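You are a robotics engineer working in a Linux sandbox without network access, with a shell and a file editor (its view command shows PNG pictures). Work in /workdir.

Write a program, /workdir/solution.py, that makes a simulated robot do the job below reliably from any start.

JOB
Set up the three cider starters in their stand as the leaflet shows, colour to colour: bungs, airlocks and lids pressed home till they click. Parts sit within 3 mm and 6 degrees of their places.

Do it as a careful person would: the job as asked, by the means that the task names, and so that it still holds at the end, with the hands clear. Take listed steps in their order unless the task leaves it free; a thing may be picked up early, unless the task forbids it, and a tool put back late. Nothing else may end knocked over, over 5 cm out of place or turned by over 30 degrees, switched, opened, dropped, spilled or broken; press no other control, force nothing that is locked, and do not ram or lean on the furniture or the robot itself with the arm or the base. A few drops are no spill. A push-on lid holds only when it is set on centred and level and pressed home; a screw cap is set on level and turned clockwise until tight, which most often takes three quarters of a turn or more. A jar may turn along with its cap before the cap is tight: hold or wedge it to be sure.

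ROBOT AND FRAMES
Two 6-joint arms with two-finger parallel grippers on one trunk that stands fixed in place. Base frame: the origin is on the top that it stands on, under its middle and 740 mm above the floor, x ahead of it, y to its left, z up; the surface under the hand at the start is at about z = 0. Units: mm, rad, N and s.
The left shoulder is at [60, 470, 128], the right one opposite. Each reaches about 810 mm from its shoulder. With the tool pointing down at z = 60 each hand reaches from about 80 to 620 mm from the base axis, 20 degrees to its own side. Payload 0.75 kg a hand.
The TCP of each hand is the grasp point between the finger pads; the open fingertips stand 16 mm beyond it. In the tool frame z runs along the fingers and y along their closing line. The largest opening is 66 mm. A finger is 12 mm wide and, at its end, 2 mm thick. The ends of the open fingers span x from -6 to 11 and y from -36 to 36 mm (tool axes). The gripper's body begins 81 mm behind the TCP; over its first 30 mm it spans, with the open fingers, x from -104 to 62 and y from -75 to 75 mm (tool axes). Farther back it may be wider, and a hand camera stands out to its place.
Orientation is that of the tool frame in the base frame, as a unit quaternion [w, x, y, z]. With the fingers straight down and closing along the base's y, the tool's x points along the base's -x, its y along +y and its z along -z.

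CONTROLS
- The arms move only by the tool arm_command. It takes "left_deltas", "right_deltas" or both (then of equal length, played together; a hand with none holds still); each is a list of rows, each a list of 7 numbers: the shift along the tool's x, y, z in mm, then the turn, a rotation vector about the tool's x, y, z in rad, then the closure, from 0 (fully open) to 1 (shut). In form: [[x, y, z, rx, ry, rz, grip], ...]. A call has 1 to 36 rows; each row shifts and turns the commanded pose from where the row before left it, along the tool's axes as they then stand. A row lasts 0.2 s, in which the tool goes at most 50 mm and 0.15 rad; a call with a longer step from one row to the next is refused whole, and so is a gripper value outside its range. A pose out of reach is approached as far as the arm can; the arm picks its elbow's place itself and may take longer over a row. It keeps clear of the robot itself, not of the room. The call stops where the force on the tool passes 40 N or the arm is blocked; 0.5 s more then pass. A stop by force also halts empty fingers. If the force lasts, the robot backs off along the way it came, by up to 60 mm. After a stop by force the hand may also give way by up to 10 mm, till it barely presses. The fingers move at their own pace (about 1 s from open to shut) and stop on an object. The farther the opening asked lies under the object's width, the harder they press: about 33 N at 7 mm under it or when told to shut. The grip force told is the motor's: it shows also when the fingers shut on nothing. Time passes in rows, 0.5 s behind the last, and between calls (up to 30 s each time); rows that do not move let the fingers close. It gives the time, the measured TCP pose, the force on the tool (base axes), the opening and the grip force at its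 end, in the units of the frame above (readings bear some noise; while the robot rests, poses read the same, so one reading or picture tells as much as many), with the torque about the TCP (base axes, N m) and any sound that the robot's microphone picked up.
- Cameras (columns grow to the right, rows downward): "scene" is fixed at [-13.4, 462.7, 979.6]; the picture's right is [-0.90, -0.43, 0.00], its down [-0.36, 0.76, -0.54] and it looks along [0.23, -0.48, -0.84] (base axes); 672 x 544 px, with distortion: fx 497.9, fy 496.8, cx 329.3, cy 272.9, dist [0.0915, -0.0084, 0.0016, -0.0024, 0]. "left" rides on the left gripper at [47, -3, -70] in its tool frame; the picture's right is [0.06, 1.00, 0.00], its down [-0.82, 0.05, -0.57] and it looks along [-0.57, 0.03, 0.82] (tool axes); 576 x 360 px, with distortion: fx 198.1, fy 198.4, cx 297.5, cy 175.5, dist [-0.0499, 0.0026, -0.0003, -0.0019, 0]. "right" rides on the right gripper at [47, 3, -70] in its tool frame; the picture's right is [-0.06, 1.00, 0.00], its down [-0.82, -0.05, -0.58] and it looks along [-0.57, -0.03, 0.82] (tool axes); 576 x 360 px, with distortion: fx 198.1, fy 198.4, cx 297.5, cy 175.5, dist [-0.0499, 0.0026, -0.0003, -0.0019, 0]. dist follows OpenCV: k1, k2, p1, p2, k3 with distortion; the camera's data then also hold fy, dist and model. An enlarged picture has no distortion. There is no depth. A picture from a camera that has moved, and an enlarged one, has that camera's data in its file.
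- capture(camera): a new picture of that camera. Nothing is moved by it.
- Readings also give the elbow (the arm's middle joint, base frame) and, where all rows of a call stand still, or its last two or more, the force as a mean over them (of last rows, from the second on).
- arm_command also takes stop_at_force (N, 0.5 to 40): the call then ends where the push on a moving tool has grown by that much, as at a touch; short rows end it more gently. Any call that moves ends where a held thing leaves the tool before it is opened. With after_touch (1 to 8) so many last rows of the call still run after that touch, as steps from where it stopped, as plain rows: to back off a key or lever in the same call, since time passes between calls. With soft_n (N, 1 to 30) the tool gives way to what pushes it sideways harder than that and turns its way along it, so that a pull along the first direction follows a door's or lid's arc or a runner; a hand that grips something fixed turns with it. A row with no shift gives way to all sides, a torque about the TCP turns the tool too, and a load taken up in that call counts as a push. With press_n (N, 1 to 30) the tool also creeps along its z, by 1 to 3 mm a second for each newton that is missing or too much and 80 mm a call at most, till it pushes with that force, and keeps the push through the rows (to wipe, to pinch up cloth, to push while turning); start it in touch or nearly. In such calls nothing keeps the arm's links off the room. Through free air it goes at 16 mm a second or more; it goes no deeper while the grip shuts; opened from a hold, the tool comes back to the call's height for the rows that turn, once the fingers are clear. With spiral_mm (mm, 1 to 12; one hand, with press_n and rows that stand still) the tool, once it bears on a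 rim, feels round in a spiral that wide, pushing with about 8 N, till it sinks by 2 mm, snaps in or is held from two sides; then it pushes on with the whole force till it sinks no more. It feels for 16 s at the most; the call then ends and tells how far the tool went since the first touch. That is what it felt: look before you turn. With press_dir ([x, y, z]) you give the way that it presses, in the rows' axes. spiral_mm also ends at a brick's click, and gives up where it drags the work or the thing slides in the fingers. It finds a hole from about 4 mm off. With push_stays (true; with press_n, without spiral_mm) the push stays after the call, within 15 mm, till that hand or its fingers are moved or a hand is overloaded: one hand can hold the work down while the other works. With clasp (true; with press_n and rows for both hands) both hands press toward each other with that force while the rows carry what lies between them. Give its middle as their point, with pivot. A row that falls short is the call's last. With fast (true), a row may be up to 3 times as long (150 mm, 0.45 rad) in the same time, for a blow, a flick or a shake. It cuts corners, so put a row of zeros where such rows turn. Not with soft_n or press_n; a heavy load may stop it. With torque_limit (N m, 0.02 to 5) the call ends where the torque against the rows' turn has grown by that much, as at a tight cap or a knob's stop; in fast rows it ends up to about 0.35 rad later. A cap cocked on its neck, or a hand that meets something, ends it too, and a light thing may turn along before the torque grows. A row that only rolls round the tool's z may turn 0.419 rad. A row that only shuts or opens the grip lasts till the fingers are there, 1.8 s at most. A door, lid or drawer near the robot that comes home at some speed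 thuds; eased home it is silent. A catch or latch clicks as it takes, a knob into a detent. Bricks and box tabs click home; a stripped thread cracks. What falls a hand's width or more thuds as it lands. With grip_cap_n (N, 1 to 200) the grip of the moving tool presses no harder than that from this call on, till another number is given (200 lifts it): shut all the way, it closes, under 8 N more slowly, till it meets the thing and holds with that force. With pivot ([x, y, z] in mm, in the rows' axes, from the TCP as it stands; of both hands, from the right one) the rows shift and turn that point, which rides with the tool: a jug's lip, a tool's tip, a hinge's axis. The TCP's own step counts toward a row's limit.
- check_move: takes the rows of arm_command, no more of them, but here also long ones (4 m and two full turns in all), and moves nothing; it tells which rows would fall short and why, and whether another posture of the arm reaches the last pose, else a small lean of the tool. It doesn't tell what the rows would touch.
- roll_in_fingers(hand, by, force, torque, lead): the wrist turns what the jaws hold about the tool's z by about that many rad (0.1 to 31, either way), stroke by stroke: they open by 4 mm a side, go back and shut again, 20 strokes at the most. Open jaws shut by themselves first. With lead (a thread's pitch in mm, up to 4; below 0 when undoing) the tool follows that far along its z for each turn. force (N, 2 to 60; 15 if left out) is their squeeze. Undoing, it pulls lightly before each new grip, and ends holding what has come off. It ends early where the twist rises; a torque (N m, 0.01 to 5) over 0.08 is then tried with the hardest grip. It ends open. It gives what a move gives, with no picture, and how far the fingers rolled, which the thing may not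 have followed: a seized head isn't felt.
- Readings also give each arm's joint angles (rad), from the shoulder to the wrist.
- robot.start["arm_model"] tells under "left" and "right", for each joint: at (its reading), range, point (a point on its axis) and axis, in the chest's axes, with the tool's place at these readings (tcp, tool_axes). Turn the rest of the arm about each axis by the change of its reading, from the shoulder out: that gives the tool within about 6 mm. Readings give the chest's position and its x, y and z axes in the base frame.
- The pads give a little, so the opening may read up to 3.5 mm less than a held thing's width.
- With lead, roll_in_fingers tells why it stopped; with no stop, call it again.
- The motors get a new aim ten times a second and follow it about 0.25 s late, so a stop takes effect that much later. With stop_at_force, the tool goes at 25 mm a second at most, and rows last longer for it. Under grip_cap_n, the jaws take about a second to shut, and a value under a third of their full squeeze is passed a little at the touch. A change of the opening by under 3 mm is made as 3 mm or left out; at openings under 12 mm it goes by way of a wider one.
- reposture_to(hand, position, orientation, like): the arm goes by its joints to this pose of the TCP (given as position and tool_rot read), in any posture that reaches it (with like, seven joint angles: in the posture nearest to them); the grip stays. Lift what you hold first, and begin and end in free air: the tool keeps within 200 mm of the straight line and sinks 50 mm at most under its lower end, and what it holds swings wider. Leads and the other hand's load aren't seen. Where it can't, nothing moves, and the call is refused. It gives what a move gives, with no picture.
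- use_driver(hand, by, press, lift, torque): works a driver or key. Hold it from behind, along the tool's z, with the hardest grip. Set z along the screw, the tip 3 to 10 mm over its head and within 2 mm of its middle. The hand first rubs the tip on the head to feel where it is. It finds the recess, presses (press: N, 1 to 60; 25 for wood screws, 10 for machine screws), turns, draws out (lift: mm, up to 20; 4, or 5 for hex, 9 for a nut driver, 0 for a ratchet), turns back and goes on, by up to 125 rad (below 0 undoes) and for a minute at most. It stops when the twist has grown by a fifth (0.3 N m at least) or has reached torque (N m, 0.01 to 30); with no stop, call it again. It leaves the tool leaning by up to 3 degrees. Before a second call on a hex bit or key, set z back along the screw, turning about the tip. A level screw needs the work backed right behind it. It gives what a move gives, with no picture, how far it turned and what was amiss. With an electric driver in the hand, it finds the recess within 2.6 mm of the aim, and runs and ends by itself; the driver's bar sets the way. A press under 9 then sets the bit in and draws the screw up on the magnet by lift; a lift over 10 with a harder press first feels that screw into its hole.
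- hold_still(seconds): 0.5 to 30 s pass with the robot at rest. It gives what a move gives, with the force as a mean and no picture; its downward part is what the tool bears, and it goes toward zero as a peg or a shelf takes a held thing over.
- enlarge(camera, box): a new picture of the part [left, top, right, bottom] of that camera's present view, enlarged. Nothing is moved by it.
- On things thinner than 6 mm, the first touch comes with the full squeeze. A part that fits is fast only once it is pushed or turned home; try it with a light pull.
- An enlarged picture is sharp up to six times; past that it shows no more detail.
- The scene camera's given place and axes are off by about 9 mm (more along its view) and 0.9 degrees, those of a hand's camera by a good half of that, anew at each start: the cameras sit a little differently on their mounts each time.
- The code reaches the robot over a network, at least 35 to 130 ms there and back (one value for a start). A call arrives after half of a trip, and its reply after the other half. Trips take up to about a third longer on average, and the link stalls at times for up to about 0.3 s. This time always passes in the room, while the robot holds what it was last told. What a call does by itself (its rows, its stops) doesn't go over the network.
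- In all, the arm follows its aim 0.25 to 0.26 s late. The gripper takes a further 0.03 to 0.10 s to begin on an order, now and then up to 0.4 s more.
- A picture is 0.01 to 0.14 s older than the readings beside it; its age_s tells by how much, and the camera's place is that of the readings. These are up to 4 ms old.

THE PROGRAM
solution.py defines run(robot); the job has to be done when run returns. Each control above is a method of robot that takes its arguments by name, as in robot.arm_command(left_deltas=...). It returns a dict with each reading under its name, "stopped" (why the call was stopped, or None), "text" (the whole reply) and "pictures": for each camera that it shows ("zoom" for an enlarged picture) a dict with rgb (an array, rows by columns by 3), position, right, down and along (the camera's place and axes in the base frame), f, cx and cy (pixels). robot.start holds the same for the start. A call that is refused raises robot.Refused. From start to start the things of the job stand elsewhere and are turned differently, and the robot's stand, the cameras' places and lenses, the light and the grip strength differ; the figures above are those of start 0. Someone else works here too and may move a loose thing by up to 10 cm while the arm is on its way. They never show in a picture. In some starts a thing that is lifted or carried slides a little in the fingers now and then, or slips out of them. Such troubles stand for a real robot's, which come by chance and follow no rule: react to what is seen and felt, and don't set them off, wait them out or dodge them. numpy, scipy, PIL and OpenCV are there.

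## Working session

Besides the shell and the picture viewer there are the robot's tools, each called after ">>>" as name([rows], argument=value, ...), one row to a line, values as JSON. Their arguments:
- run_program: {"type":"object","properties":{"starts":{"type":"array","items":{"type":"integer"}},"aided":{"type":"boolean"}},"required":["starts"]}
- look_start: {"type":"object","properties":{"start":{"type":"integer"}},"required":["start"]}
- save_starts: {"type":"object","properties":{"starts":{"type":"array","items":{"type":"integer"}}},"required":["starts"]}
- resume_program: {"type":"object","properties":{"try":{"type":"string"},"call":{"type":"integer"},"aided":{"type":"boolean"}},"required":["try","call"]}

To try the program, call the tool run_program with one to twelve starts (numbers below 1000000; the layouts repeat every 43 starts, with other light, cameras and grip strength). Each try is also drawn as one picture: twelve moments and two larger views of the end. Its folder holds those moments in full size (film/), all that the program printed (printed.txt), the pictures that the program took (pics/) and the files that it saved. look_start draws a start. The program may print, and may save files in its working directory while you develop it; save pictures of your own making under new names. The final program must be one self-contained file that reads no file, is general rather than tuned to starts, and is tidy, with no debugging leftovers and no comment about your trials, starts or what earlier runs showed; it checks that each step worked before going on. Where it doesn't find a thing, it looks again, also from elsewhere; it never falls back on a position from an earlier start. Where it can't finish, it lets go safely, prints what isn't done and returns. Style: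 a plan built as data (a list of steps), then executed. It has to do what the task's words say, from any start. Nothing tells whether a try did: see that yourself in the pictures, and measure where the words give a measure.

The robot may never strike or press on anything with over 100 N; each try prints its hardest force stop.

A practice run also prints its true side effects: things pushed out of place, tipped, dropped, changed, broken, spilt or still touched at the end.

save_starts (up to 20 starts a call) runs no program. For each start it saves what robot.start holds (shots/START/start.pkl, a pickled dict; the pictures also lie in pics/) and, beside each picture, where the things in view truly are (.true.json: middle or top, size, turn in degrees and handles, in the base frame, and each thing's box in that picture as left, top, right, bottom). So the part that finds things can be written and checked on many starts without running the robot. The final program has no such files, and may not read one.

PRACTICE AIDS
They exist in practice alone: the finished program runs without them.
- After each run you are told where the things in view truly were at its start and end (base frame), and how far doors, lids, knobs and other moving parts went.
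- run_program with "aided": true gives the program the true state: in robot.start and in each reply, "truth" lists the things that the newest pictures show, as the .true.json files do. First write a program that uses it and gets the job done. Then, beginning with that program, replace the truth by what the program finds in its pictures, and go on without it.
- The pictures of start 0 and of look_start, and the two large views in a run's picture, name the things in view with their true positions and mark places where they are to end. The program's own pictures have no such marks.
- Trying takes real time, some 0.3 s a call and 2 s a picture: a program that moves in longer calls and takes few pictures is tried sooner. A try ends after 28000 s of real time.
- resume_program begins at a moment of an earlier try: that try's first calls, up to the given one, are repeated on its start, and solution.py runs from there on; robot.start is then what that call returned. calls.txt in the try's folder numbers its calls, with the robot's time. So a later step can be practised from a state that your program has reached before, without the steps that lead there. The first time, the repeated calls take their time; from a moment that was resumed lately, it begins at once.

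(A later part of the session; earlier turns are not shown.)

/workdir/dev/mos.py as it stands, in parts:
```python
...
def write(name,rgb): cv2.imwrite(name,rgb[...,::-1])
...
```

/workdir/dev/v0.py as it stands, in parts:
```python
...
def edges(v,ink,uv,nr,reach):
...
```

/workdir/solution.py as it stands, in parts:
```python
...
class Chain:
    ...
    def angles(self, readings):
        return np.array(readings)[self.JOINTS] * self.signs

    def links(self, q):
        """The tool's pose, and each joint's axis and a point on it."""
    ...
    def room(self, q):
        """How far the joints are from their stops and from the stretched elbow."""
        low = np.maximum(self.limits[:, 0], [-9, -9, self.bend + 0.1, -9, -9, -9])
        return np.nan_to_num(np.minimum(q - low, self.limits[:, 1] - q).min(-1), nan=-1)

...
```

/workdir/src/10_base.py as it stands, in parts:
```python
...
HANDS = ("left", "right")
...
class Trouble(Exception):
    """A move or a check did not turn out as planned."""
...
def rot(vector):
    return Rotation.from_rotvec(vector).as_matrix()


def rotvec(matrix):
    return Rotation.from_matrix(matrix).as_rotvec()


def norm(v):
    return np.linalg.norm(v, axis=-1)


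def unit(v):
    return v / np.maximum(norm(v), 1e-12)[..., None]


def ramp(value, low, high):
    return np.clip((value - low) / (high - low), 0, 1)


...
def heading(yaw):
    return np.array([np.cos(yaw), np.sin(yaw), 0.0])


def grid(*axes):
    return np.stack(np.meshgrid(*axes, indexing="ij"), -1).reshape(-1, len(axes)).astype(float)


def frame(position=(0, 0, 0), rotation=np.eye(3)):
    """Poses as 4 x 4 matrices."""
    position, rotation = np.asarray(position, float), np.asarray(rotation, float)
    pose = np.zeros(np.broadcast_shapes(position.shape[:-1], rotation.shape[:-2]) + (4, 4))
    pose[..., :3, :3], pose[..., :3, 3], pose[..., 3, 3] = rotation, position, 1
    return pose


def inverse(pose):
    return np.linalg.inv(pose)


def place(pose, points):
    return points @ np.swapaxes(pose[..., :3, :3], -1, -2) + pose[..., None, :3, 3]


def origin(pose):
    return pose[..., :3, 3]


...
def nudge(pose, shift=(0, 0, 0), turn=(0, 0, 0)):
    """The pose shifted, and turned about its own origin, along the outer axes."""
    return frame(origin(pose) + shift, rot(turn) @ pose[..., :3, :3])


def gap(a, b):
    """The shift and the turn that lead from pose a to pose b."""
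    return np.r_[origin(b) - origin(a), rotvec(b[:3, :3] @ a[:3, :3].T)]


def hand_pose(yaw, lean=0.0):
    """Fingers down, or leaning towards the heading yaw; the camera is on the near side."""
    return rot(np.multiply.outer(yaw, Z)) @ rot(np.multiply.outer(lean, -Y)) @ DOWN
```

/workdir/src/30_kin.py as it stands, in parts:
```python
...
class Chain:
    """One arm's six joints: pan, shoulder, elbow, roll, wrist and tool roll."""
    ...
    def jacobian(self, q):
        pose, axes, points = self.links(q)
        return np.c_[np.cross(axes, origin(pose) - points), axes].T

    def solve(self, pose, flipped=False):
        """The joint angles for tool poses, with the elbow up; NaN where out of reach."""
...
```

```bash
cd /workdir; cat > /tmp/c.py <<'EOF'
import pickle,sys
exec(open('src/10_base.py').read()); exec(open('src/30_kin.py').read())
np.set_printoptions(precision=1, suppress=True, linewidth=170)
D=pickle.load(open(sys.argv[1],'rb')); L=D['log']; ch=Chain.__new__(Chain); ch.__dict__=D['ch']
for e in L:
    e['q2']=ch.solve(e['read']); e['d']=(e['q2']-e['qc'])*1000; e['g']=gap(e['cmd'],e['read'])*[1,1,1,1000,1000,1000]
    e['tau']=ch.jacobian(e['q']).T@np.r_[np.array(e['r'].get('right_mean force',e['r']['right_force']))/1000,e['r']['right_moment']]
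for e in L[:20]: print('%7s'%e['tag'],e['d'],e['g'][:3],e['tau'])
for t in('arrive','rest','dither','minus','minus2','minus3','plus','plus2'):
    d=np.array([e['d'] for e in L if e['tag']==t]); g=np.array([e['g'][:3] for e in L if e['tag']==t]); print(t,d.mean(0),d.std(0),g.mean(0),g.std(0))
print(np.std([(e['q']-e['q2'])*1000 for e in L],0))
d=np.array([e['d'] for e in L]); t=np.array([e['tau'] for e in L]); print([(round(np.polyfit(d[:,j],t[:,j],1)[0]*1000),round(np.corrcoef(d[:,j],t[:,j])[0,1],2)) for j in range(6)])
EOF
python3 /tmp/c.py runs/009_start12/log.pkl
```

```text
 arrive [  1.   24.  -14.4   0.9  10.8   7.2] [ 1.3  2.2 -4.3] [ 0.   0.  -3.4 -0.  -2.   0. ]
   rest [  1.   23.1 -13.    0.8  10.3   4.5] [ 1.1  2.  -4.4] [ 0.2 -0.1 -3.   0.1 -1.7  0. ]
  minus [  2.1  23.5 -13.1   1.9   5.7   5.3] [ 1.3  3.1 -4.5] [ 0.1 -0.4 -3.3  0.1 -1.7  0. ]
 minus2 [ 0.6 23.1 -8.6  1.4 -0.4  3.9] [ 1.8  2.7 -5.7] [ 0.2 -0.1 -3.2  0.2 -1.8  0.1]
 minus3 [ 0.  21.9 -7.2  1.4 -0.7  3.4] [ 1.7  2.3 -5.7] [ 0.1 -0.  -2.7  0.1 -1.6  0. ]
   plus [-3.1  1.3 -0.6 -2.5 -2.2  1. ] [ 1.6 -0.6 -0.3] [-0.1  0.9  2.5 -0.2  0.9 -0. ]
  plus2 [-2.3  1.7 -1.7 -2.5 -1.5  1.8] [ 1.5 -0.3 -0.1] [-0.2  0.9  1.9 -0.2  0.5 -0. ]
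 arrive [ -3.4 -13.3  13.6  -2.8  -5.5  -6. ] [ 0.3 -3.3  1.5] [-0.1  0.8  3.2 -0.   1.8  0. ]
   rest [ -1.8 -11.6  10.2  -4.6  -2.9  -4.5] [ 0.2 -2.9  1.8] [-0.4  1.   3.4 -0.1  1.8  0. ]
 dither [-2.2  0.7 -3.7 -1.6  8.4 -4.9] [ 0.6 -1.4  0.8] [ 0.4  0.1  0.6  0.3  0.5 -0. ]
 arrive [ -2.1  28.2 -16.5   3.9  13.1  -3.7] [ 1.9  2.8 -7.9] [ 0.7 -0.3 -3.5 -0.1 -2.2  0.1]
   rest [ -0.8  28.8 -17.5   0.1  14.8   0.3] [ 2.   2.8 -7.7] [ 0.5  0.  -3.3 -0.2 -2.2 -0. ]
  minus [  7.9  28.1 -17.5  -4.5  16.2  13.9] [-0.9  4.2 -7.2] [ 0.9 -0.3 -3.4 -0.1 -2.2  0. ]
 minus2 [  5.3  26.5 -13.5  -4.6   9.8  10.3] [ 0.1  3.9 -7.5] [ 1.  -0.1 -3.4 -0.1 -2.2  0.1]
 minus3 [  4.4  25.1 -12.4  -4.2   9.7   9.2] [ 0.3  3.4 -7.3] [ 0.9  0.2 -2.8  0.  -1.9  0.1]
   plus [ 0.2  2.7  5.9 -8.6 -0.7 -1.5] [ 1.  -1.2 -2.8] [-0.3  1.2  2.9  0.2  1.3 -0. ]
  plus2 [ 0.1  1.7  6.6 -7.5 -2.1 -1.6] [ 0.8 -1.1 -2.6] [-0.7  1.3  2.7  0.1  1.2 -0.1]
 arrive [ 2.6 13.7 -5.1 -2.8 -5.1  4.6] [ 1.8  2.9 -3.1] [-0.   0.1 -2.7 -0.  -2.2  0. ]
   rest [-0.3 11.4 -2.5 -0.1 -4.4  1.6] [ 1.6  1.9 -3.1] [ 0.3 -0.  -3.   0.1 -2.2  0. ]
 dither [-3.1  5.6  7.  -0.3 -3.7  1.6] [ 0.7 -0.8 -4. ] [ 0.2  0.3 -2.1  0.1 -1.4 -0. ]
arrive [-4.1  2.3  3.7  4.6  2.4 -4.7] [ 4.6 16.5 12.1  8.8  9.5  8.5] [ 0.2 -1.2 -2. ] [1.8 2.4 4.6]
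rest [-4.   2.4  2.9  4.3  3.  -4.9] [ 4.4 15.   9.9 10.5  8.   9.8] [ 0.2 -1.2 -1.8] [1.5 2.1 4.6]
dither [-5.   2.5  4.6  4.3  2.2 -7. ] [ 2.7  5.3  4.4 14.5  4.6 14. ] [ 0.1 -1.9 -2.8] [0.9 0.6 3.1]
minus [ 0.4 13.5 -7.7  4.6  8.9  0.1] [3.9 6.1 5.1 6.2 5.  5.5] [-0.1  1.6 -3.1] [0.8 1.1 1.8]
minus2 [-0.4 12.7 -5.1  4.4  6.3 -1.2] [3.2 5.9 4.8 5.  4.4 4.7] [ 0.2  1.2 -3.5] [0.8 1.1 1.9]
minus3 [-1.  12.1 -4.1  4.   6.3 -1.2] [3.3 5.6 5.2 4.7 4.9 4.4] [ 0.1  0.8 -3.7] [0.7 1.1 1.7]
plus [-6.5 -2.2  9.3 -1.7 -3.8 -3.9] [3.7 7.1 4.9 5.7 5.1 5.7] [ 0.8 -2.9 -2.6] [1.  1.  2.8]
plus2 [-6.2 -2.2  7.9 -0.5 -2.1 -4. ] [3.8 7.4 5.3 5.6 6.7 5. ] [ 0.5 -2.6 -2.2] [1.1 0.9 2.8]
[0.9 0.8 1.1 1.9 1.5 2.2]
[(31, np.float64(0.3)), (-24, np.float64(-0.37)), (194, np.float64(0.75)), (3, np.float64(0.1)), (-82, np.float64(-0.47)), (0, np.float64(0.08))]
```

```bash
cd /workdir
cat > src/20_vision.py <<'EOF'

# ------------------------------------------------------------------ shapes

def rings(*profile):
    """Points on circles about z, given as (radius, height)."""
    t = np.linspace(0, 2 * np.pi, 48, endpoint=False)
    return np.vstack([np.c_[r * np.cos(t), r * np.sin(t), np.full(len(t), z)] for r, z in profile])


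@dataclass
class Edge:
    """A feature to look for: a convex body's outline, or with `inner` a line that has that point inside."""
    points: np.ndarray
    ink: str = "own"
    inner: np.ndarray = None
    near_side: bool = False


def rim(radius, z, ink="any", near_side=False):
    points = rings((radius, z))
    return Edge(np.r_[points, points[:1]], ink, np.array([0, 0, z]), near_side)


def finger_edges(opening):
    line = np.array([[14.9, 17.6, -20], [7.7, 1.5, 16], [7.7, 0, 16], [-2.3, 0, 16], [-15.2, 3.6, -20]])
    line = line + Y * opening / 2
    return [Edge(line * [1, s, 1], "dark", (line[0] + line[4]) * [0.5, 0.5 * s, 0.5]) for s in (1, -1)]


SOCKETS = {"yellow": -95.0, "green": 0.0, "red": 95.0}
OUTLINES = {
    "stand": [Edge(grid([-150, 150], [-48, 48], [-16, 16]), "wood")]
    + [Edge(grid([x - 35, x + 35], [-46, -35], [16.2]), colour) for colour, x in SOCKETS.items()],
    "bottle": [Edge(rings((25.5, -57), (25.5, 15)), "juice"), Edge(rings((28.2, -25), (28.2, 5)), "juice")],
    "bung": [Edge(rings((16.5, -1), (16.5, 12), (15.5, 13))), Edge(rings((10.5, -13), (11.7, -10), (11.7, -1)))],
    "airlock": [Edge(rings((17, -13), (17, 33))), Edge(rings((3, -33), (4, -30), (4, -13)))],
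    "bell": [Edge(rings((11, -17), (11, 17)))],
    "lid": [Edge(rings((20.5, -5.5), (20.5, 4.5), (19.5, 5.5)))],
}


# ------------------------------------------------------------------ vision

class View:
    """One picture, its camera's pose, and how strongly each pixel shows each colour ("ink")."""

    def __init__(self, picture, light=None):
        self.rgb = np.asarray(picture["rgb"])
        self.size = np.array(self.rgb.shape[1::-1])
        axes = np.c_[picture["right"], picture["down"], picture["along"]]
        self.told = self.pose = frame(picture["position"], Rotation.from_matrix(axes).as_matrix())
        self.focal = np.array([picture["f"], picture.get("fy", picture["f"])])
        self.middle = np.array([picture["cx"], picture["cy"]])
        self.distortion = picture.get("dist", [0] * 5)
        self.light = self.table_light() if light is None else light
        self.ink = self.inks()

    def shades(self):
        smooth = cv2.GaussianBlur(self.rgb.astype(np.float32), (0, 0), 0.8) + 4
        red, green, blue = np.moveaxis(smooth, 2, 0)
        return np.log(red / green), np.log(blue / green), green

    def table_light(self):
        """The table's tint and brightness, against which all colours are judged."""
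        a, b, level = self.shades()
        table = (a > 0) & (a < 0.3) & (b < -0.15) & (b > -0.5) & (level > 0.55 * np.percentile(level, 85))
        table |= table.sum() < 500
        return np.array([np.median(c[table]) for c in (a, b, level)], np.float32)

    def inks(self):
        a, b, level = self.shades()
        a, b, level = a - self.light[0], b - self.light[1], level / self.light[2]
        ink = {
            "red": ramp(a, 0.2, 0.5) * ramp(b, -0.2, 0) * ramp(level * np.exp(a), 0.22, 0.4),
            "green": ramp(-a, 0.2, 0.4) * ramp(-b, -0.2, -0.05),
            "yellow": ramp(-b, 0.12, 0.36) * ramp(-abs(a - 0.06), -0.3, -0.15),
            "white": ramp(b, 0.05, 0.17) * ramp(level, 0.4, 0.6) * ramp(-abs(a + 0.1), -0.25, -0.15),
            "wood": ramp(-level, -0.75, -0.55) * ramp(a, -0.05, 0.05),
            "table": ramp(-abs(a), -0.14, -0.08) * ramp(-abs(b), -0.16, -0.09) * ramp(level, 0.4, 0.55),
        }
        ink["juice"] = np.maximum.reduce([ramp(-b, 0.1, 0.3), ink["red"], ink["green"]])
        ink["dark"] = ramp(-level, -0.65, -0.42) * (1 - ink["juice"]) * ramp(-a, -0.2, -0.08)
        blocked = cv2.morphologyEx((ink["dark"] > 0.6).astype(np.uint8), cv2.MORPH_OPEN, np.ones((7, 7)))
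        ink["blocked"] = cv2.dilate(blocked, np.ones((7, 7)))
        return {name: (value * 255.0).astype(np.uint8) for name, value in ink.items()}

    def distort(self, flat):
        k1, k2, p1, p2, _ = self.distortion
        x, y = flat[..., 0], flat[..., 1]
        r = np.minimum(x * x + y * y, 6)
        skewed = np.stack([2 * p1 * x * y + p2 * (r + 2 * x * x), p1 * (r + 2 * y * y) + 2 * p2 * x * y], -1)
        return flat * (1 + k1 * r + k2 * r * r)[..., None] + skewed

    def local(self, points):
        return (points - origin(self.pose)) @ self.pose[:3, :3]

    def project(self, points):
        local = self.local(points)
        flat = np.clip(local[..., :2] / np.maximum(local[..., 2:], 1e-3), -4, 4)
        return self.distort(flat) * self.focal + self.middle

    def ground(self, pixel, z):
        """Where the ray through a pixel meets the height z; None if it does not go down."""
        flat = seen = (np.asarray(pixel) - self.middle) / self.focal
        for _ in range(8):
            flat = flat + seen - self.distort(flat)
        ray = unit(self.pose[:3, :3] @ np.r_[flat, 1])
        return origin(self.pose) + ray * (z - self.pose[2, 3]) / ray[2] if ray[2] < -0.2 else None

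    def sample(self, image, pixels):
        flat = pixels.reshape(-1, 2).astype(np.float32)
        padded = np.resize(flat, (len(flat) // 1024 + 1, 1024, 2))
        values = cv2.remap(image, padded, None, cv2.INTER_LINEAR, borderMode=cv2.BORDER_REPLICATE)
        return values.reshape(-1, *image.shape[2:])[:len(flat)].reshape(pixels.shape[:-1] + image.shape[2:]) / 255.0

    def inside(self, pixels):
        return ((pixels > 3) & (pixels < self.size - 4)).all(-1)

    def sees(self, pixels):
        return self.inside(pixels) & (self.sample(self.ink["blocked"], pixels) < 0.5)

    def hull(self, edge, pose):
        """The corners of a convex body's outline; None if it reaches behind the camera."""
        local = self.local(place(pose, edge.points))
        if local[:, 2].min() < 8:
            return None
        return edge.points[cv2.convexHull((local[:, :2] / local[:, 2:] * 500).astype(np.float32), returnPoints=False)[:, 0]]

    def contour(self, edges, colour, pose):
        """Points along a shape's edges: (ink, points in the shape's frame, pixels, outward normals)."""
        found = []
        hulls = [None if e.inner is not None else self.hull(e, pose) for e in edges]
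        for edge, hull in zip(edges, hulls):
            if edge.inner is None and hull is None:
                continue
            line = edge.points if hull is None else np.r_[hull, hull[:1]]
            local = self.local(place(pose, line))
            depth = np.maximum(local[:, 2:], 8)
            run = np.r_[0, np.cumsum(norm(np.diff(local[:, :2] / depth, axis=0)))] * self.focal[0]
            count = int(np.clip(run[-1] / 2.5, 12, 140))
            at = (np.arange(count) + 0.5) * run[-1] / count
            k = np.clip(np.searchsorted(run, at) - 1, 0, len(line) - 2)
            share = ((at - run[k]) / np.maximum(run[k + 1] - run[k], 1e-9))[:, None]
            share = share * depth[k] / (share * depth[k] + (1 - share) * depth[k + 1])
            points = line[k] + share * (line[k + 1] - line[k])
            pixels = self.project(place(pose, points))
            along = unit(self.project(place(pose, points + 0.05 * unit(line[k + 1] - line[k]))) - pixels)
            normals = along[:, ::-1] * [1, -1]
            keep = self.inside(pixels)
            if hull is None:
                outward = self.project(place(pose, points + 0.01 * (points - edge.inner))) - pixels
                normals = normals * np.sign((normals * outward).sum(1))[:, None]
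                if edge.near_side:
                    camera = place(inverse(pose), origin(self.pose)[None])
                    keep &= (unit(points - edge.inner) * unit(camera - points)).sum(1) > 0.02
            for other, body in zip(edges, hulls):
                if hull is not None and body is not None and other is not edge and other.ink == edge.ink:
                    polygon = self.project(place(pose, body)).astype(np.float32)
                    keep &= [cv2.pointPolygonTest(polygon, tuple(p), True) < -1.0 for p in pixels]
            found.append((colour if edge.ink == "own" else edge.ink, points, pixels, normals, keep))
        return found

    def step(self, ink, pixels, normals, width=2.0):
        """How much the ink falls off across the given contour points."""
        if ink == "any":
            change = self.sample(self.rgb, pixels - normals * width) - self.sample(self.rgb, pixels + normals * width)
            return np.minimum(norm(change) * 1000 / self.light[2], 1)
        return self.sample(self.ink[ink], pixels - normals * width) - self.sample(self.ink[ink], pixels + normals * width)

    def nearest_edges(self, ink, pixels, normals, reach):
        """The offsets along the normals to the edges in the picture, and which of them are clear."""
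        offsets = np.arange(-reach, reach + 0.1, 0.5)
        across = normals[:, None]
        line = pixels[:, None] + across * offsets[:, None]
        strength = sum(self.step(ink, line, across, width) for width in (1.0, 2.0)) / 2
        best = np.argmax(strength * (1 - 0.4 * (offsets / reach) ** 2), 1)
        offset = offsets[best]
        for _ in range(2):
            colours = self.sample(self.rgb, pixels[:, None] + across * (offset[:, None] + np.arange(-3, 3.1, 0.5))[..., None])
            outer = colours[:, -3:].mean(1, keepdims=True)
            contrast = colours[:, :3].mean(1, keepdims=True) - outer
            share = np.clip(((colours - outer) * contrast).sum(2) / ((contrast ** 2).sum(2) + 1e-9), 0, 1)
            offset = offset + np.clip((share.sum(1) - 6.5) / 2, -1, 1)
        return offset, (strength.max(1) > 0.25) & (norm(contrast[:, 0]) * 255 > 0.07 * self.light[2])

    def trace(self, edges, colour, pose, reach):
        """Matches a shape's contour: (points, pixels found, normals, points in sight, points in all)."""
        parts, in_sight, total = [np.zeros((0, 7))], 0, 0
        for ink, points, pixels, normals, keep in self.contour(edges, colour, pose):
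            total += (keep | ~self.inside(pixels)).sum()
            if ink != "dark":
                keep = keep & self.sees(pixels)
            if keep.any():
                points, pixels, normals = points[keep], pixels[keep], normals[keep]
                offset, clear = self.nearest_edges(ink, pixels, normals, reach)
                parts.append(np.c_[points, pixels + normals * offset[:, None], normals][clear])
                in_sight += keep.sum()
        return (*np.split(np.vstack(parts), [3, 5], axis=1), in_sight, total)

    def silhouette(self, edges, pose):
        mask = np.zeros(self.rgb.shape[:2], np.uint8)
        for hull in (self.hull(e, pose) for e in edges if e.inner is None):
            if hull is not None:
                cv2.fillPoly(mask, [np.round(self.project(place(pose, hull)) * 8).astype(np.int32)], 1, shift=3)
        return mask > 0


@dataclass
class Fit:
    """A fitted pose; `support` is the share of the contour in sight that lies on edges in the picture."""
    pose: np.ndarray
    support: float = 0.0
    in_sight: float = 0.0
    information: np.ndarray = None
    pull: np.ndarray = None


def fit_shape(views, edges, colour, guess, spread, reaches=(5, 3, 2)):
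    """Moves a shape from `guess`, which is good to `spread` (shift, turn), onto its edges in the views."""
    prior = np.diag(1 / np.r_[spread, 0.3] ** 2)
    pose, swell = guess, 0.0
    for reach in reaches:
        traces = [view.trace(edges, colour, pose, reach) for view in views]
        if sum(len(t[0]) for t in traces) < 8:
            return Fit(guess)
        for _ in range(2):
            steps = np.r_[np.zeros((1, 6)), np.diag([0.01] * 3 + [1e-4] * 3)]
            poses = nudge(pose, steps[:, :3], steps[:, 3:])
            misses = np.hstack([((view.project(place(poses, points)) - pixels) * normals).sum(-1)
                                for view, (points, pixels, normals, _, _) in zip(views, traces)])
            slope = np.c_[(misses[1:] - misses[0]).T / steps[1:].sum(1), np.ones(misses.shape[1])]
            miss = misses[0] + swell
            weight = 1 / (1 + (miss / (0.3 * reach)) ** 2) / 0.5 ** 2
            information, pull = slope.T @ (slope * weight[:, None]), slope.T @ (weight * miss)
            change = -np.linalg.solve(information + prior, pull + prior @ np.r_[gap(guess, pose), swell])
            pose, swell = nudge(pose, change[:3], change[3:6]), swell + change[6]
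    pull = pull + information @ change
    pull[6] += prior[6, 6] * swell
    coupling = information[:6, 6] / (information[6, 6] + prior[6, 6])
    in_sight = sum(t[3] for t in traces)
    return Fit(pose, (abs(miss + slope @ change) < 1.2).sum() / in_sight, in_sight / sum(t[4] for t in traces),
               information[:6, :6] - np.outer(coupling, information[6, :6]), pull[:6] - coupling * pull[6])


def best_shift(views, edges, colour, pose, shifts, width=2.0):
    """The pose, moved by that one of the shifts which puts most of the contour on edges."""
    score = np.zeros(len(shifts))
    for view in views:
        for ink, points, _, normals, keep in view.contour(edges, colour, pose):
            keep[1::2] = False
            if keep.any():
                pixels = view.project(place(pose, points[keep]) + shifts[:, None])
                score += (view.step(ink, pixels, normals[keep], width) * view.inside(pixels)).sum(1)
    return nudge(pose, shifts[np.argmax(score)])

EOF
cat > src/40_arm.py <<'EOF'

# -------------------------------------------------------------------- arms

class Arm:
    """One arm: its readings, its calibration and its moves.  `pose` is where the hand truly is."""

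    # Expected size of the errors that calibration finds: the arm's base (shift, turn), five joint
    # offsets, four joints' sag, two link lengths and the camera's mount (shift, turn).
    ERROR_SPREAD = np.r_[[6, 6, 3], np.radians([0.4, 0.4, 1.5]), np.radians([1, 1, 3, 3, 3]),
                         np.radians([0.15] * 4), [0.7, 0.7], [6, 6, 6], np.radians([0.7] * 3)]
    STICTION = np.array([3.0, 9.0, 7.0, 4.0, 5.0, 4.0]) / 1000
    MAX_ROWS = 36

    def __init__(self, robot, name):
        self.robot, self.name = robot, name
        self.side = 1 if name == "left" else -1
        self.chain = Chain(robot.start["arm_model"][name], np.array(robot.start["chest position"]))
        self.errors = np.zeros(len(self.ERROR_SPREAD))
        self.closure, self.light = 0.0, None
        self.held, self.in_hand = None, None
        self.drift = np.zeros(6)
        self.q = None
        self.take(robot.start)
        self.aim = self.q
        self.mount = inverse(self.reading) @ View(robot.start["pictures"][name]).told

    def take(self, reply):
        """Keeps the readings of a reply."""
        w, x, y, z = reply[self.name + "_tool_rot"]
        self.reading = frame(reply[self.name + "_position"], Rotation.from_quat([x, y, z, w]).as_matrix())
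        q = self.chain.angles(reply[self.name + "_joint angles"])
        for _ in range(2):
            slope = self.chain.jacobian(q) * np.array([10] * 3 + [1500] * 3)[:, None]
            miss = gap(self.chain.pose(q), self.reading) * np.array([10] * 3 + [1500] * 3)
            q = q + np.linalg.solve(slope.T @ slope + np.eye(6) * 500 ** 2, slope.T @ miss)
        if self.q is not None:
            self.drift = np.where(abs(q - self.q) > 0.0015, np.sign(q - self.q), self.drift)
        self.q, self.reply = q, reply
        self.opening = reply[self.name + "_gripper_width"]

    def true_pose(self, q, errors=None):
        """Where the hand is at these joint readings."""
        e = self.errors if errors is None else errors
        pose, axes, points = self.chain.links(q)
        levers = np.cross(axes, origin(pose)[..., None, :] - points)[..., 1:5, 2] / 300
        slip = np.zeros(np.broadcast_shapes(np.shape(q), e[..., :6].shape))
        slip[..., 1:] += e[..., 6:11]
        slip[..., 1:5] += e[..., 11:15] * levers
        pose, _, points = self.chain.links(q + slip)
        stretch = (unit(np.diff(points[..., 1:4, :], axis=-2)) * e[..., 15:17, None]).sum(-2)
        tilt = frame(self.chain.shoulder + e[..., :3], rot(e[..., 3:6].reshape(-1, 3)).reshape(e.shape[:-1] + (3, 3)))
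        return tilt @ frame(stretch - self.chain.shoulder) @ pose

    def camera_in_hand(self, errors=None):
        e = self.errors if errors is None else errors
        return frame(origin(self.mount) + e[..., 17:20],
                     rot(e[..., 20:23].reshape(-1, 3)).reshape(e.shape[:-1] + (3, 3)) @ self.mount[:3, :3])

    def camera_pose(self, q, told, errors=None):
        """Where the camera was for a picture that gave its pose as `told`."""
        return (self.true_pose(q, errors) @ inverse(self.chain.pose(q)) @ told @ inverse(self.mount)
                @ self.camera_in_hand(errors))

    @property
    def pose(self):
        return self.true_pose(self.q) @ inverse(self.chain.pose(self.q)) @ self.reading

    def joints(self, pose, flipped=False):
        """The joint readings at which the hand truly has these poses; NaN where out of reach."""
        e = self.errors
        base = frame(self.chain.shoulder + e[:3], rot(e[3:6])) @ frame(-self.chain.shoulder)
        q = self.chain.solve(inverse(base) @ pose, flipped) - np.r_[0, e[6:11]]
        return q

    def exact_joints(self, pose, near):
        """The joint readings for one pose, in the posture of the readings `near`."""
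        q = np.array(near)
        weights = np.array([1] * 3 + [150] * 3)
        for _ in range(6):
            slope = self.chain.jacobian(q) * weights[:, None]
            miss = gap(self.true_pose(q), pose) * weights
            q = q + np.clip(np.linalg.solve(slope.T @ slope + np.eye(6) * 25, slope.T @ miss), -0.3, 0.3)
        return q

    def rows(self, path):
        """The rows that lead the commanded pose through a series of joint angles."""
        poses = self.chain.pose(np.vstack([self.aim, path]))
        steps = inverse(poses[:-1]) @ poses[1:]
        return np.c_[origin(steps), rotvec(steps[:, :3, :3]), np.full(len(steps), self.closure)]

    def command(self, rows, **options):
        reply = self.robot.arm_command(**{self.name + "_deltas": np.asarray(rows, float).tolist()}, **options)
        self.take(reply)
        return reply

    def follow(self, waypoints, pace=1.0, **options):
        """Moves through joint waypoints; `pace` is the share of the top speed.  False if stopped."""
        path, last = [], self.aim
        for goal in waypoints:
            fine = self.chain.pose(np.linspace(last, goal, 13))
            steps = inverse(fine[:-1]) @ fine[1:]
            count = max(norm(origin(steps)).max() * 12 / 44, norm(rotvec(steps[:, :3, :3])).max() * 12 / 0.135,
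                        abs(goal - last).max() / 0.16)
            path.extend(np.linspace(last, goal, int(count / pace) + 2)[1:])
            last = goal
        for part in np.array_split(np.array(path), -(-len(path) // self.MAX_ROWS)):
            reply = self.command(self.rows(part), **options)
            if reply["stopped"]:
                self.aim = self.q
                return False
            self.aim = self.q + np.clip(part[-1] - self.q, -0.06, 0.06)
        return True

    def settle(self, pose, tolerance=0.7, tries=6):
        """Brings the hand to a pose nearby, allowing for the joints' stiction.  Gives the miss in mm."""
        goal = self.exact_joints(pose, self.q)
        for _ in range(tries):
            miss = gap(self.pose, pose)
            if norm(miss[:3]) < tolerance and norm(miss[3:]) < tolerance * 0.012:
                break
            change = goal - self.q
            reverse = (change * self.drift < 0) & (abs(change) > 0.001)
            self.drift = np.where(reverse, 0, self.drift)
            if not self.follow([self.aim + change + reverse * np.sign(change) * self.STICTION], 0.4):
                raise Trouble("the %s hand met something" % self.name)
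        return norm(gap(self.pose, pose)[:3])

    def wait(self, rows=1):
        return self.command([[0] * 6 + [self.closure]] * rows)

    def set_opening(self, opening):
        self.closure = float(np.clip(1 - opening / 66, 0, 1))
        self.wait()

    def look(self, box=None):
        """A picture from the hand's camera, whole or enlarged."""
        if box is None:
            picture = self.robot.capture(camera=self.name)["pictures"][self.name]
        else:
            picture = self.robot.enlarge(camera=self.name, box=[int(b) for b in box])["pictures"]["zoom"]
        view = View(picture, self.light)
        view.arm, view.q = self, self.q
        view.pose = self.camera_pose(self.q, view.told)
        return view

EOF
cat > dev/e5.py <<'EOF'
import pickle
SURVEY=[(0.0,270,230,0.0,-0.35,0.0),(0.0,330,240,-0.35,0.5,0.0),(0.3,330,200,-1.1,0.1,0.3),(0.45,360,250,-0.2,0.5,-0.2),(0.75,430,240,-0.75,0.25,0.0),
        (0.95,480,190,0.4,0.0,0.25),(0.85,400,260,-0.1,-0.35,0.0),(1.1,370,200,1.1,0.0,-0.25),(1.35,260,230,0.1,-0.1,0.0),(0.6,330,175,1.9,0.15,0.0)]
def run(robot):
    arms=[Arm(robot,h) for h in HANDS]; log=[]
    def P(a,az,r,z,yaw,lean,tip):
        s=-a.side
        return frame(a.chain.shoulder*[1,1,0]+r*heading(s*az)+z*Z,hand_pose(s*(az+yaw),lean)@rot(X*tip*s))
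    def snap(a,box=None):
        r=robot.capture(camera=a.name) if box is None else robot.enlarge(camera=a.name,box=box)
        log.append(dict(cam=a.name,tag='f' if box else 's',pic=r['pictures']['zoom' if box else a.name],q=a.q,w=a.opening,reply={k:v for k,v in a.reply.items() if k not in('pictures','truth')}))
    for a in arms: a.follow([a.joints(P(a,0,270,230,0,0,0))])
    for a in arms:
        for i,s in enumerate(SURVEY):
            q=a.joints(P(a,*s)); assert a.chain.room(q)>0,(s,q)
            a.follow([q]); a.wait(2); snap(a)
            if i in(0,6): snap(a,[168,90,428,252])
        a.follow([a.joints(P(a,0,270,230,0,0,0))])
    pickle.dump(dict(start=robot.start,log=log),open('log.pkl','wb'))
EOF
cat > build.sh <<'EOF'
#!/bin/bash
cd /workdir; cat src/*.py "$@" > solution.py
EOF
chmod +x build.sh
sed -i 's/^    return Rotation.from_rotvec(vector).as_matrix()/    vector = np.asarray(vector, float)\n    return Rotation.from_rotvec(vector.reshape(-1, 3)).as_matrix().reshape(vector.shape[:-1] + (3, 3))/' src/10_base.py
python3 - <<'EOF'
import re
p='/workdir/src/40_arm.py'; s=open(p).read()
s=s.replace("rot(e[..., 3:6].reshape(-1, 3)).reshape(e.shape[:-1] + (3, 3))","rot(e[..., 3:6])")
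s=s.replace("""e[..., 17:20],
                     rot(e[..., 20:23].reshape(-1, 3)).reshape(e.shape[:-1] + (3, 3)) @""","e[..., 17:20], rot(e[..., 20:23]) @")
open(p,'w').write(s)
EOF
./build.sh dev/e5.py
python3 - <<'EOF'
import pickle
exec(open('/workdir/solution.py').read())
np.set_printoptions(precision=2, suppress=True, linewidth=170)
class R: start=pickle.load(open('/workdir/shots/3/start.pkl','rb'))
for h in HANDS:
    a=Arm(R,h); s=-a.side
    for az,r,z,yaw,lean,tip in SURVEY:
        P=frame(a.chain.shoulder*[1,1,0]+r*heading(s*az)+z*Z,hand_pose(s*(az+yaw),lean)@rot(X*tip*s)); q=a.joints(P); print(origin(P),q,a.chain.room(q), norm(gap(a.true_pose(a.exact_joints(P,q+.05)),P)))
EOF
```

```text
[330.  469.9 230. ] [ 0.   -0.07  1.69  0.    1.87  0.  ] 0.32414066996033264 1.271061287243644e-13
[390.  469.9 240. ] [-0.14 -0.38  2.    0.26  1.09 -0.55] 1.1073876143069088 8.643784996275675e-12
[375.26 372.38 200.  ] [-0.42  0.06  1.62  0.19  1.71 -1.23] 0.49231261826840234 1.3924112098360584e-13
[384.16 313.31 250.  ] [-0.37 -0.32  1.93 -0.16  1.03 -0.02] 1.1725929160689923 9.542853156105119e-12
[374.63 176.8  240.  ] [-0.84  0.12  1.4   0.19  1.45 -0.84] 0.7458164043791928 1.4316570252948482e-12
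[339.21  79.46 190.  ] [-1.05  0.37  1.22  0.24  1.49  0.29] 0.7123644884341505 5.205886634215185e-12
[323.99 169.39 260.  ] [-0.84  0.42  0.92 -0.04  2.15 -0.1 ] 0.0448215504974403 4.073047642220027e-12
[227.83 140.15 200.  ] [-1.05  0.19  1.44 -0.1   1.74  1.15] 0.4591290483896775 2.0098928714968086e-13
[116.94 216.21 230.  ] [-1.36 -0.26  1.85  0.01  1.66  0.09] 0.543565143371221 1.7521201415118954e-13
[332.36 283.57 175.  ] [-0.52 -0.04  1.81 -0.14  1.44  2.01] 0.7604698126774394 1.5308237964061718e-13
[ 330.  -470.1  230. ] [ 0.   -0.07  1.69  0.    1.87  0.  ] 0.3242463988885924 1.0247628500695283e-13
[ 390.  -470.1  240. ] [ 0.14 -0.38  2.   -0.26  1.09  0.55] 1.1071726934653583 7.024167781785945e-12
[ 375.26 -372.58  200.  ] [ 0.42  0.06  1.62 -0.2   1.71  1.23] 0.4924366520186725 1.0248360652993077e-13
[ 384.16 -313.51  250.  ] [ 0.37 -0.32  1.93  0.16  1.03  0.02] 1.1726558644258973 1.035207577317669e-11
[ 374.63 -177.    240.  ] [ 0.84  0.12  1.4  -0.19  1.45  0.84] 0.7459396060876762 1.628860748747032e-12
[339.21 -79.66 190.  ] [ 1.05  0.37  1.22 -0.24  1.49 -0.29] 0.7124944226159922 6.690646923535732e-12
[ 323.99 -169.59  260.  ] [0.84 0.42 0.92 0.04 2.15 0.1 ] 0.045111285240658994 3.3807157388051776e-12
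[ 227.83 -140.35  200.  ] [ 1.05  0.19  1.44  0.1   1.74 -1.15] 0.4592779904943476 2.981005830509863e-13
[ 116.94 -216.41  230.  ] [ 1.36 -0.26  1.85 -0.01  1.66 -0.09] 0.543652669445496 6.964321694756263e-14
[ 332.36 -283.77  175.  ] [ 0.52 -0.04  1.81  0.14  1.44 -2.01] 0.760566512001545 5.690389876111468e-14
```

```bash
cd /workdir && ls && ls src dev runs && cat build.sh
```

```text
build.sh
dev
pics
runs
shots
solution.py
src
start0
dev:
base.py
cal1.py
cal2.py
cal3.py
e1.py
e2.py
e3.py
e4.py
e5.py
mos.py
v0.py

runs:
002_start0
003_start1
004_start0
005_start0
006_start1
006_start3
006_start8
007_start10
007_start12
007_start15
007_start3
007_start7
007_start8
008_start12
009_start12

src:
10_base.py
20_vision.py
30_kin.py
40_arm.py
#!/bin/bash
cd /workdir; cat src/*.py "$@" > solution.py
```

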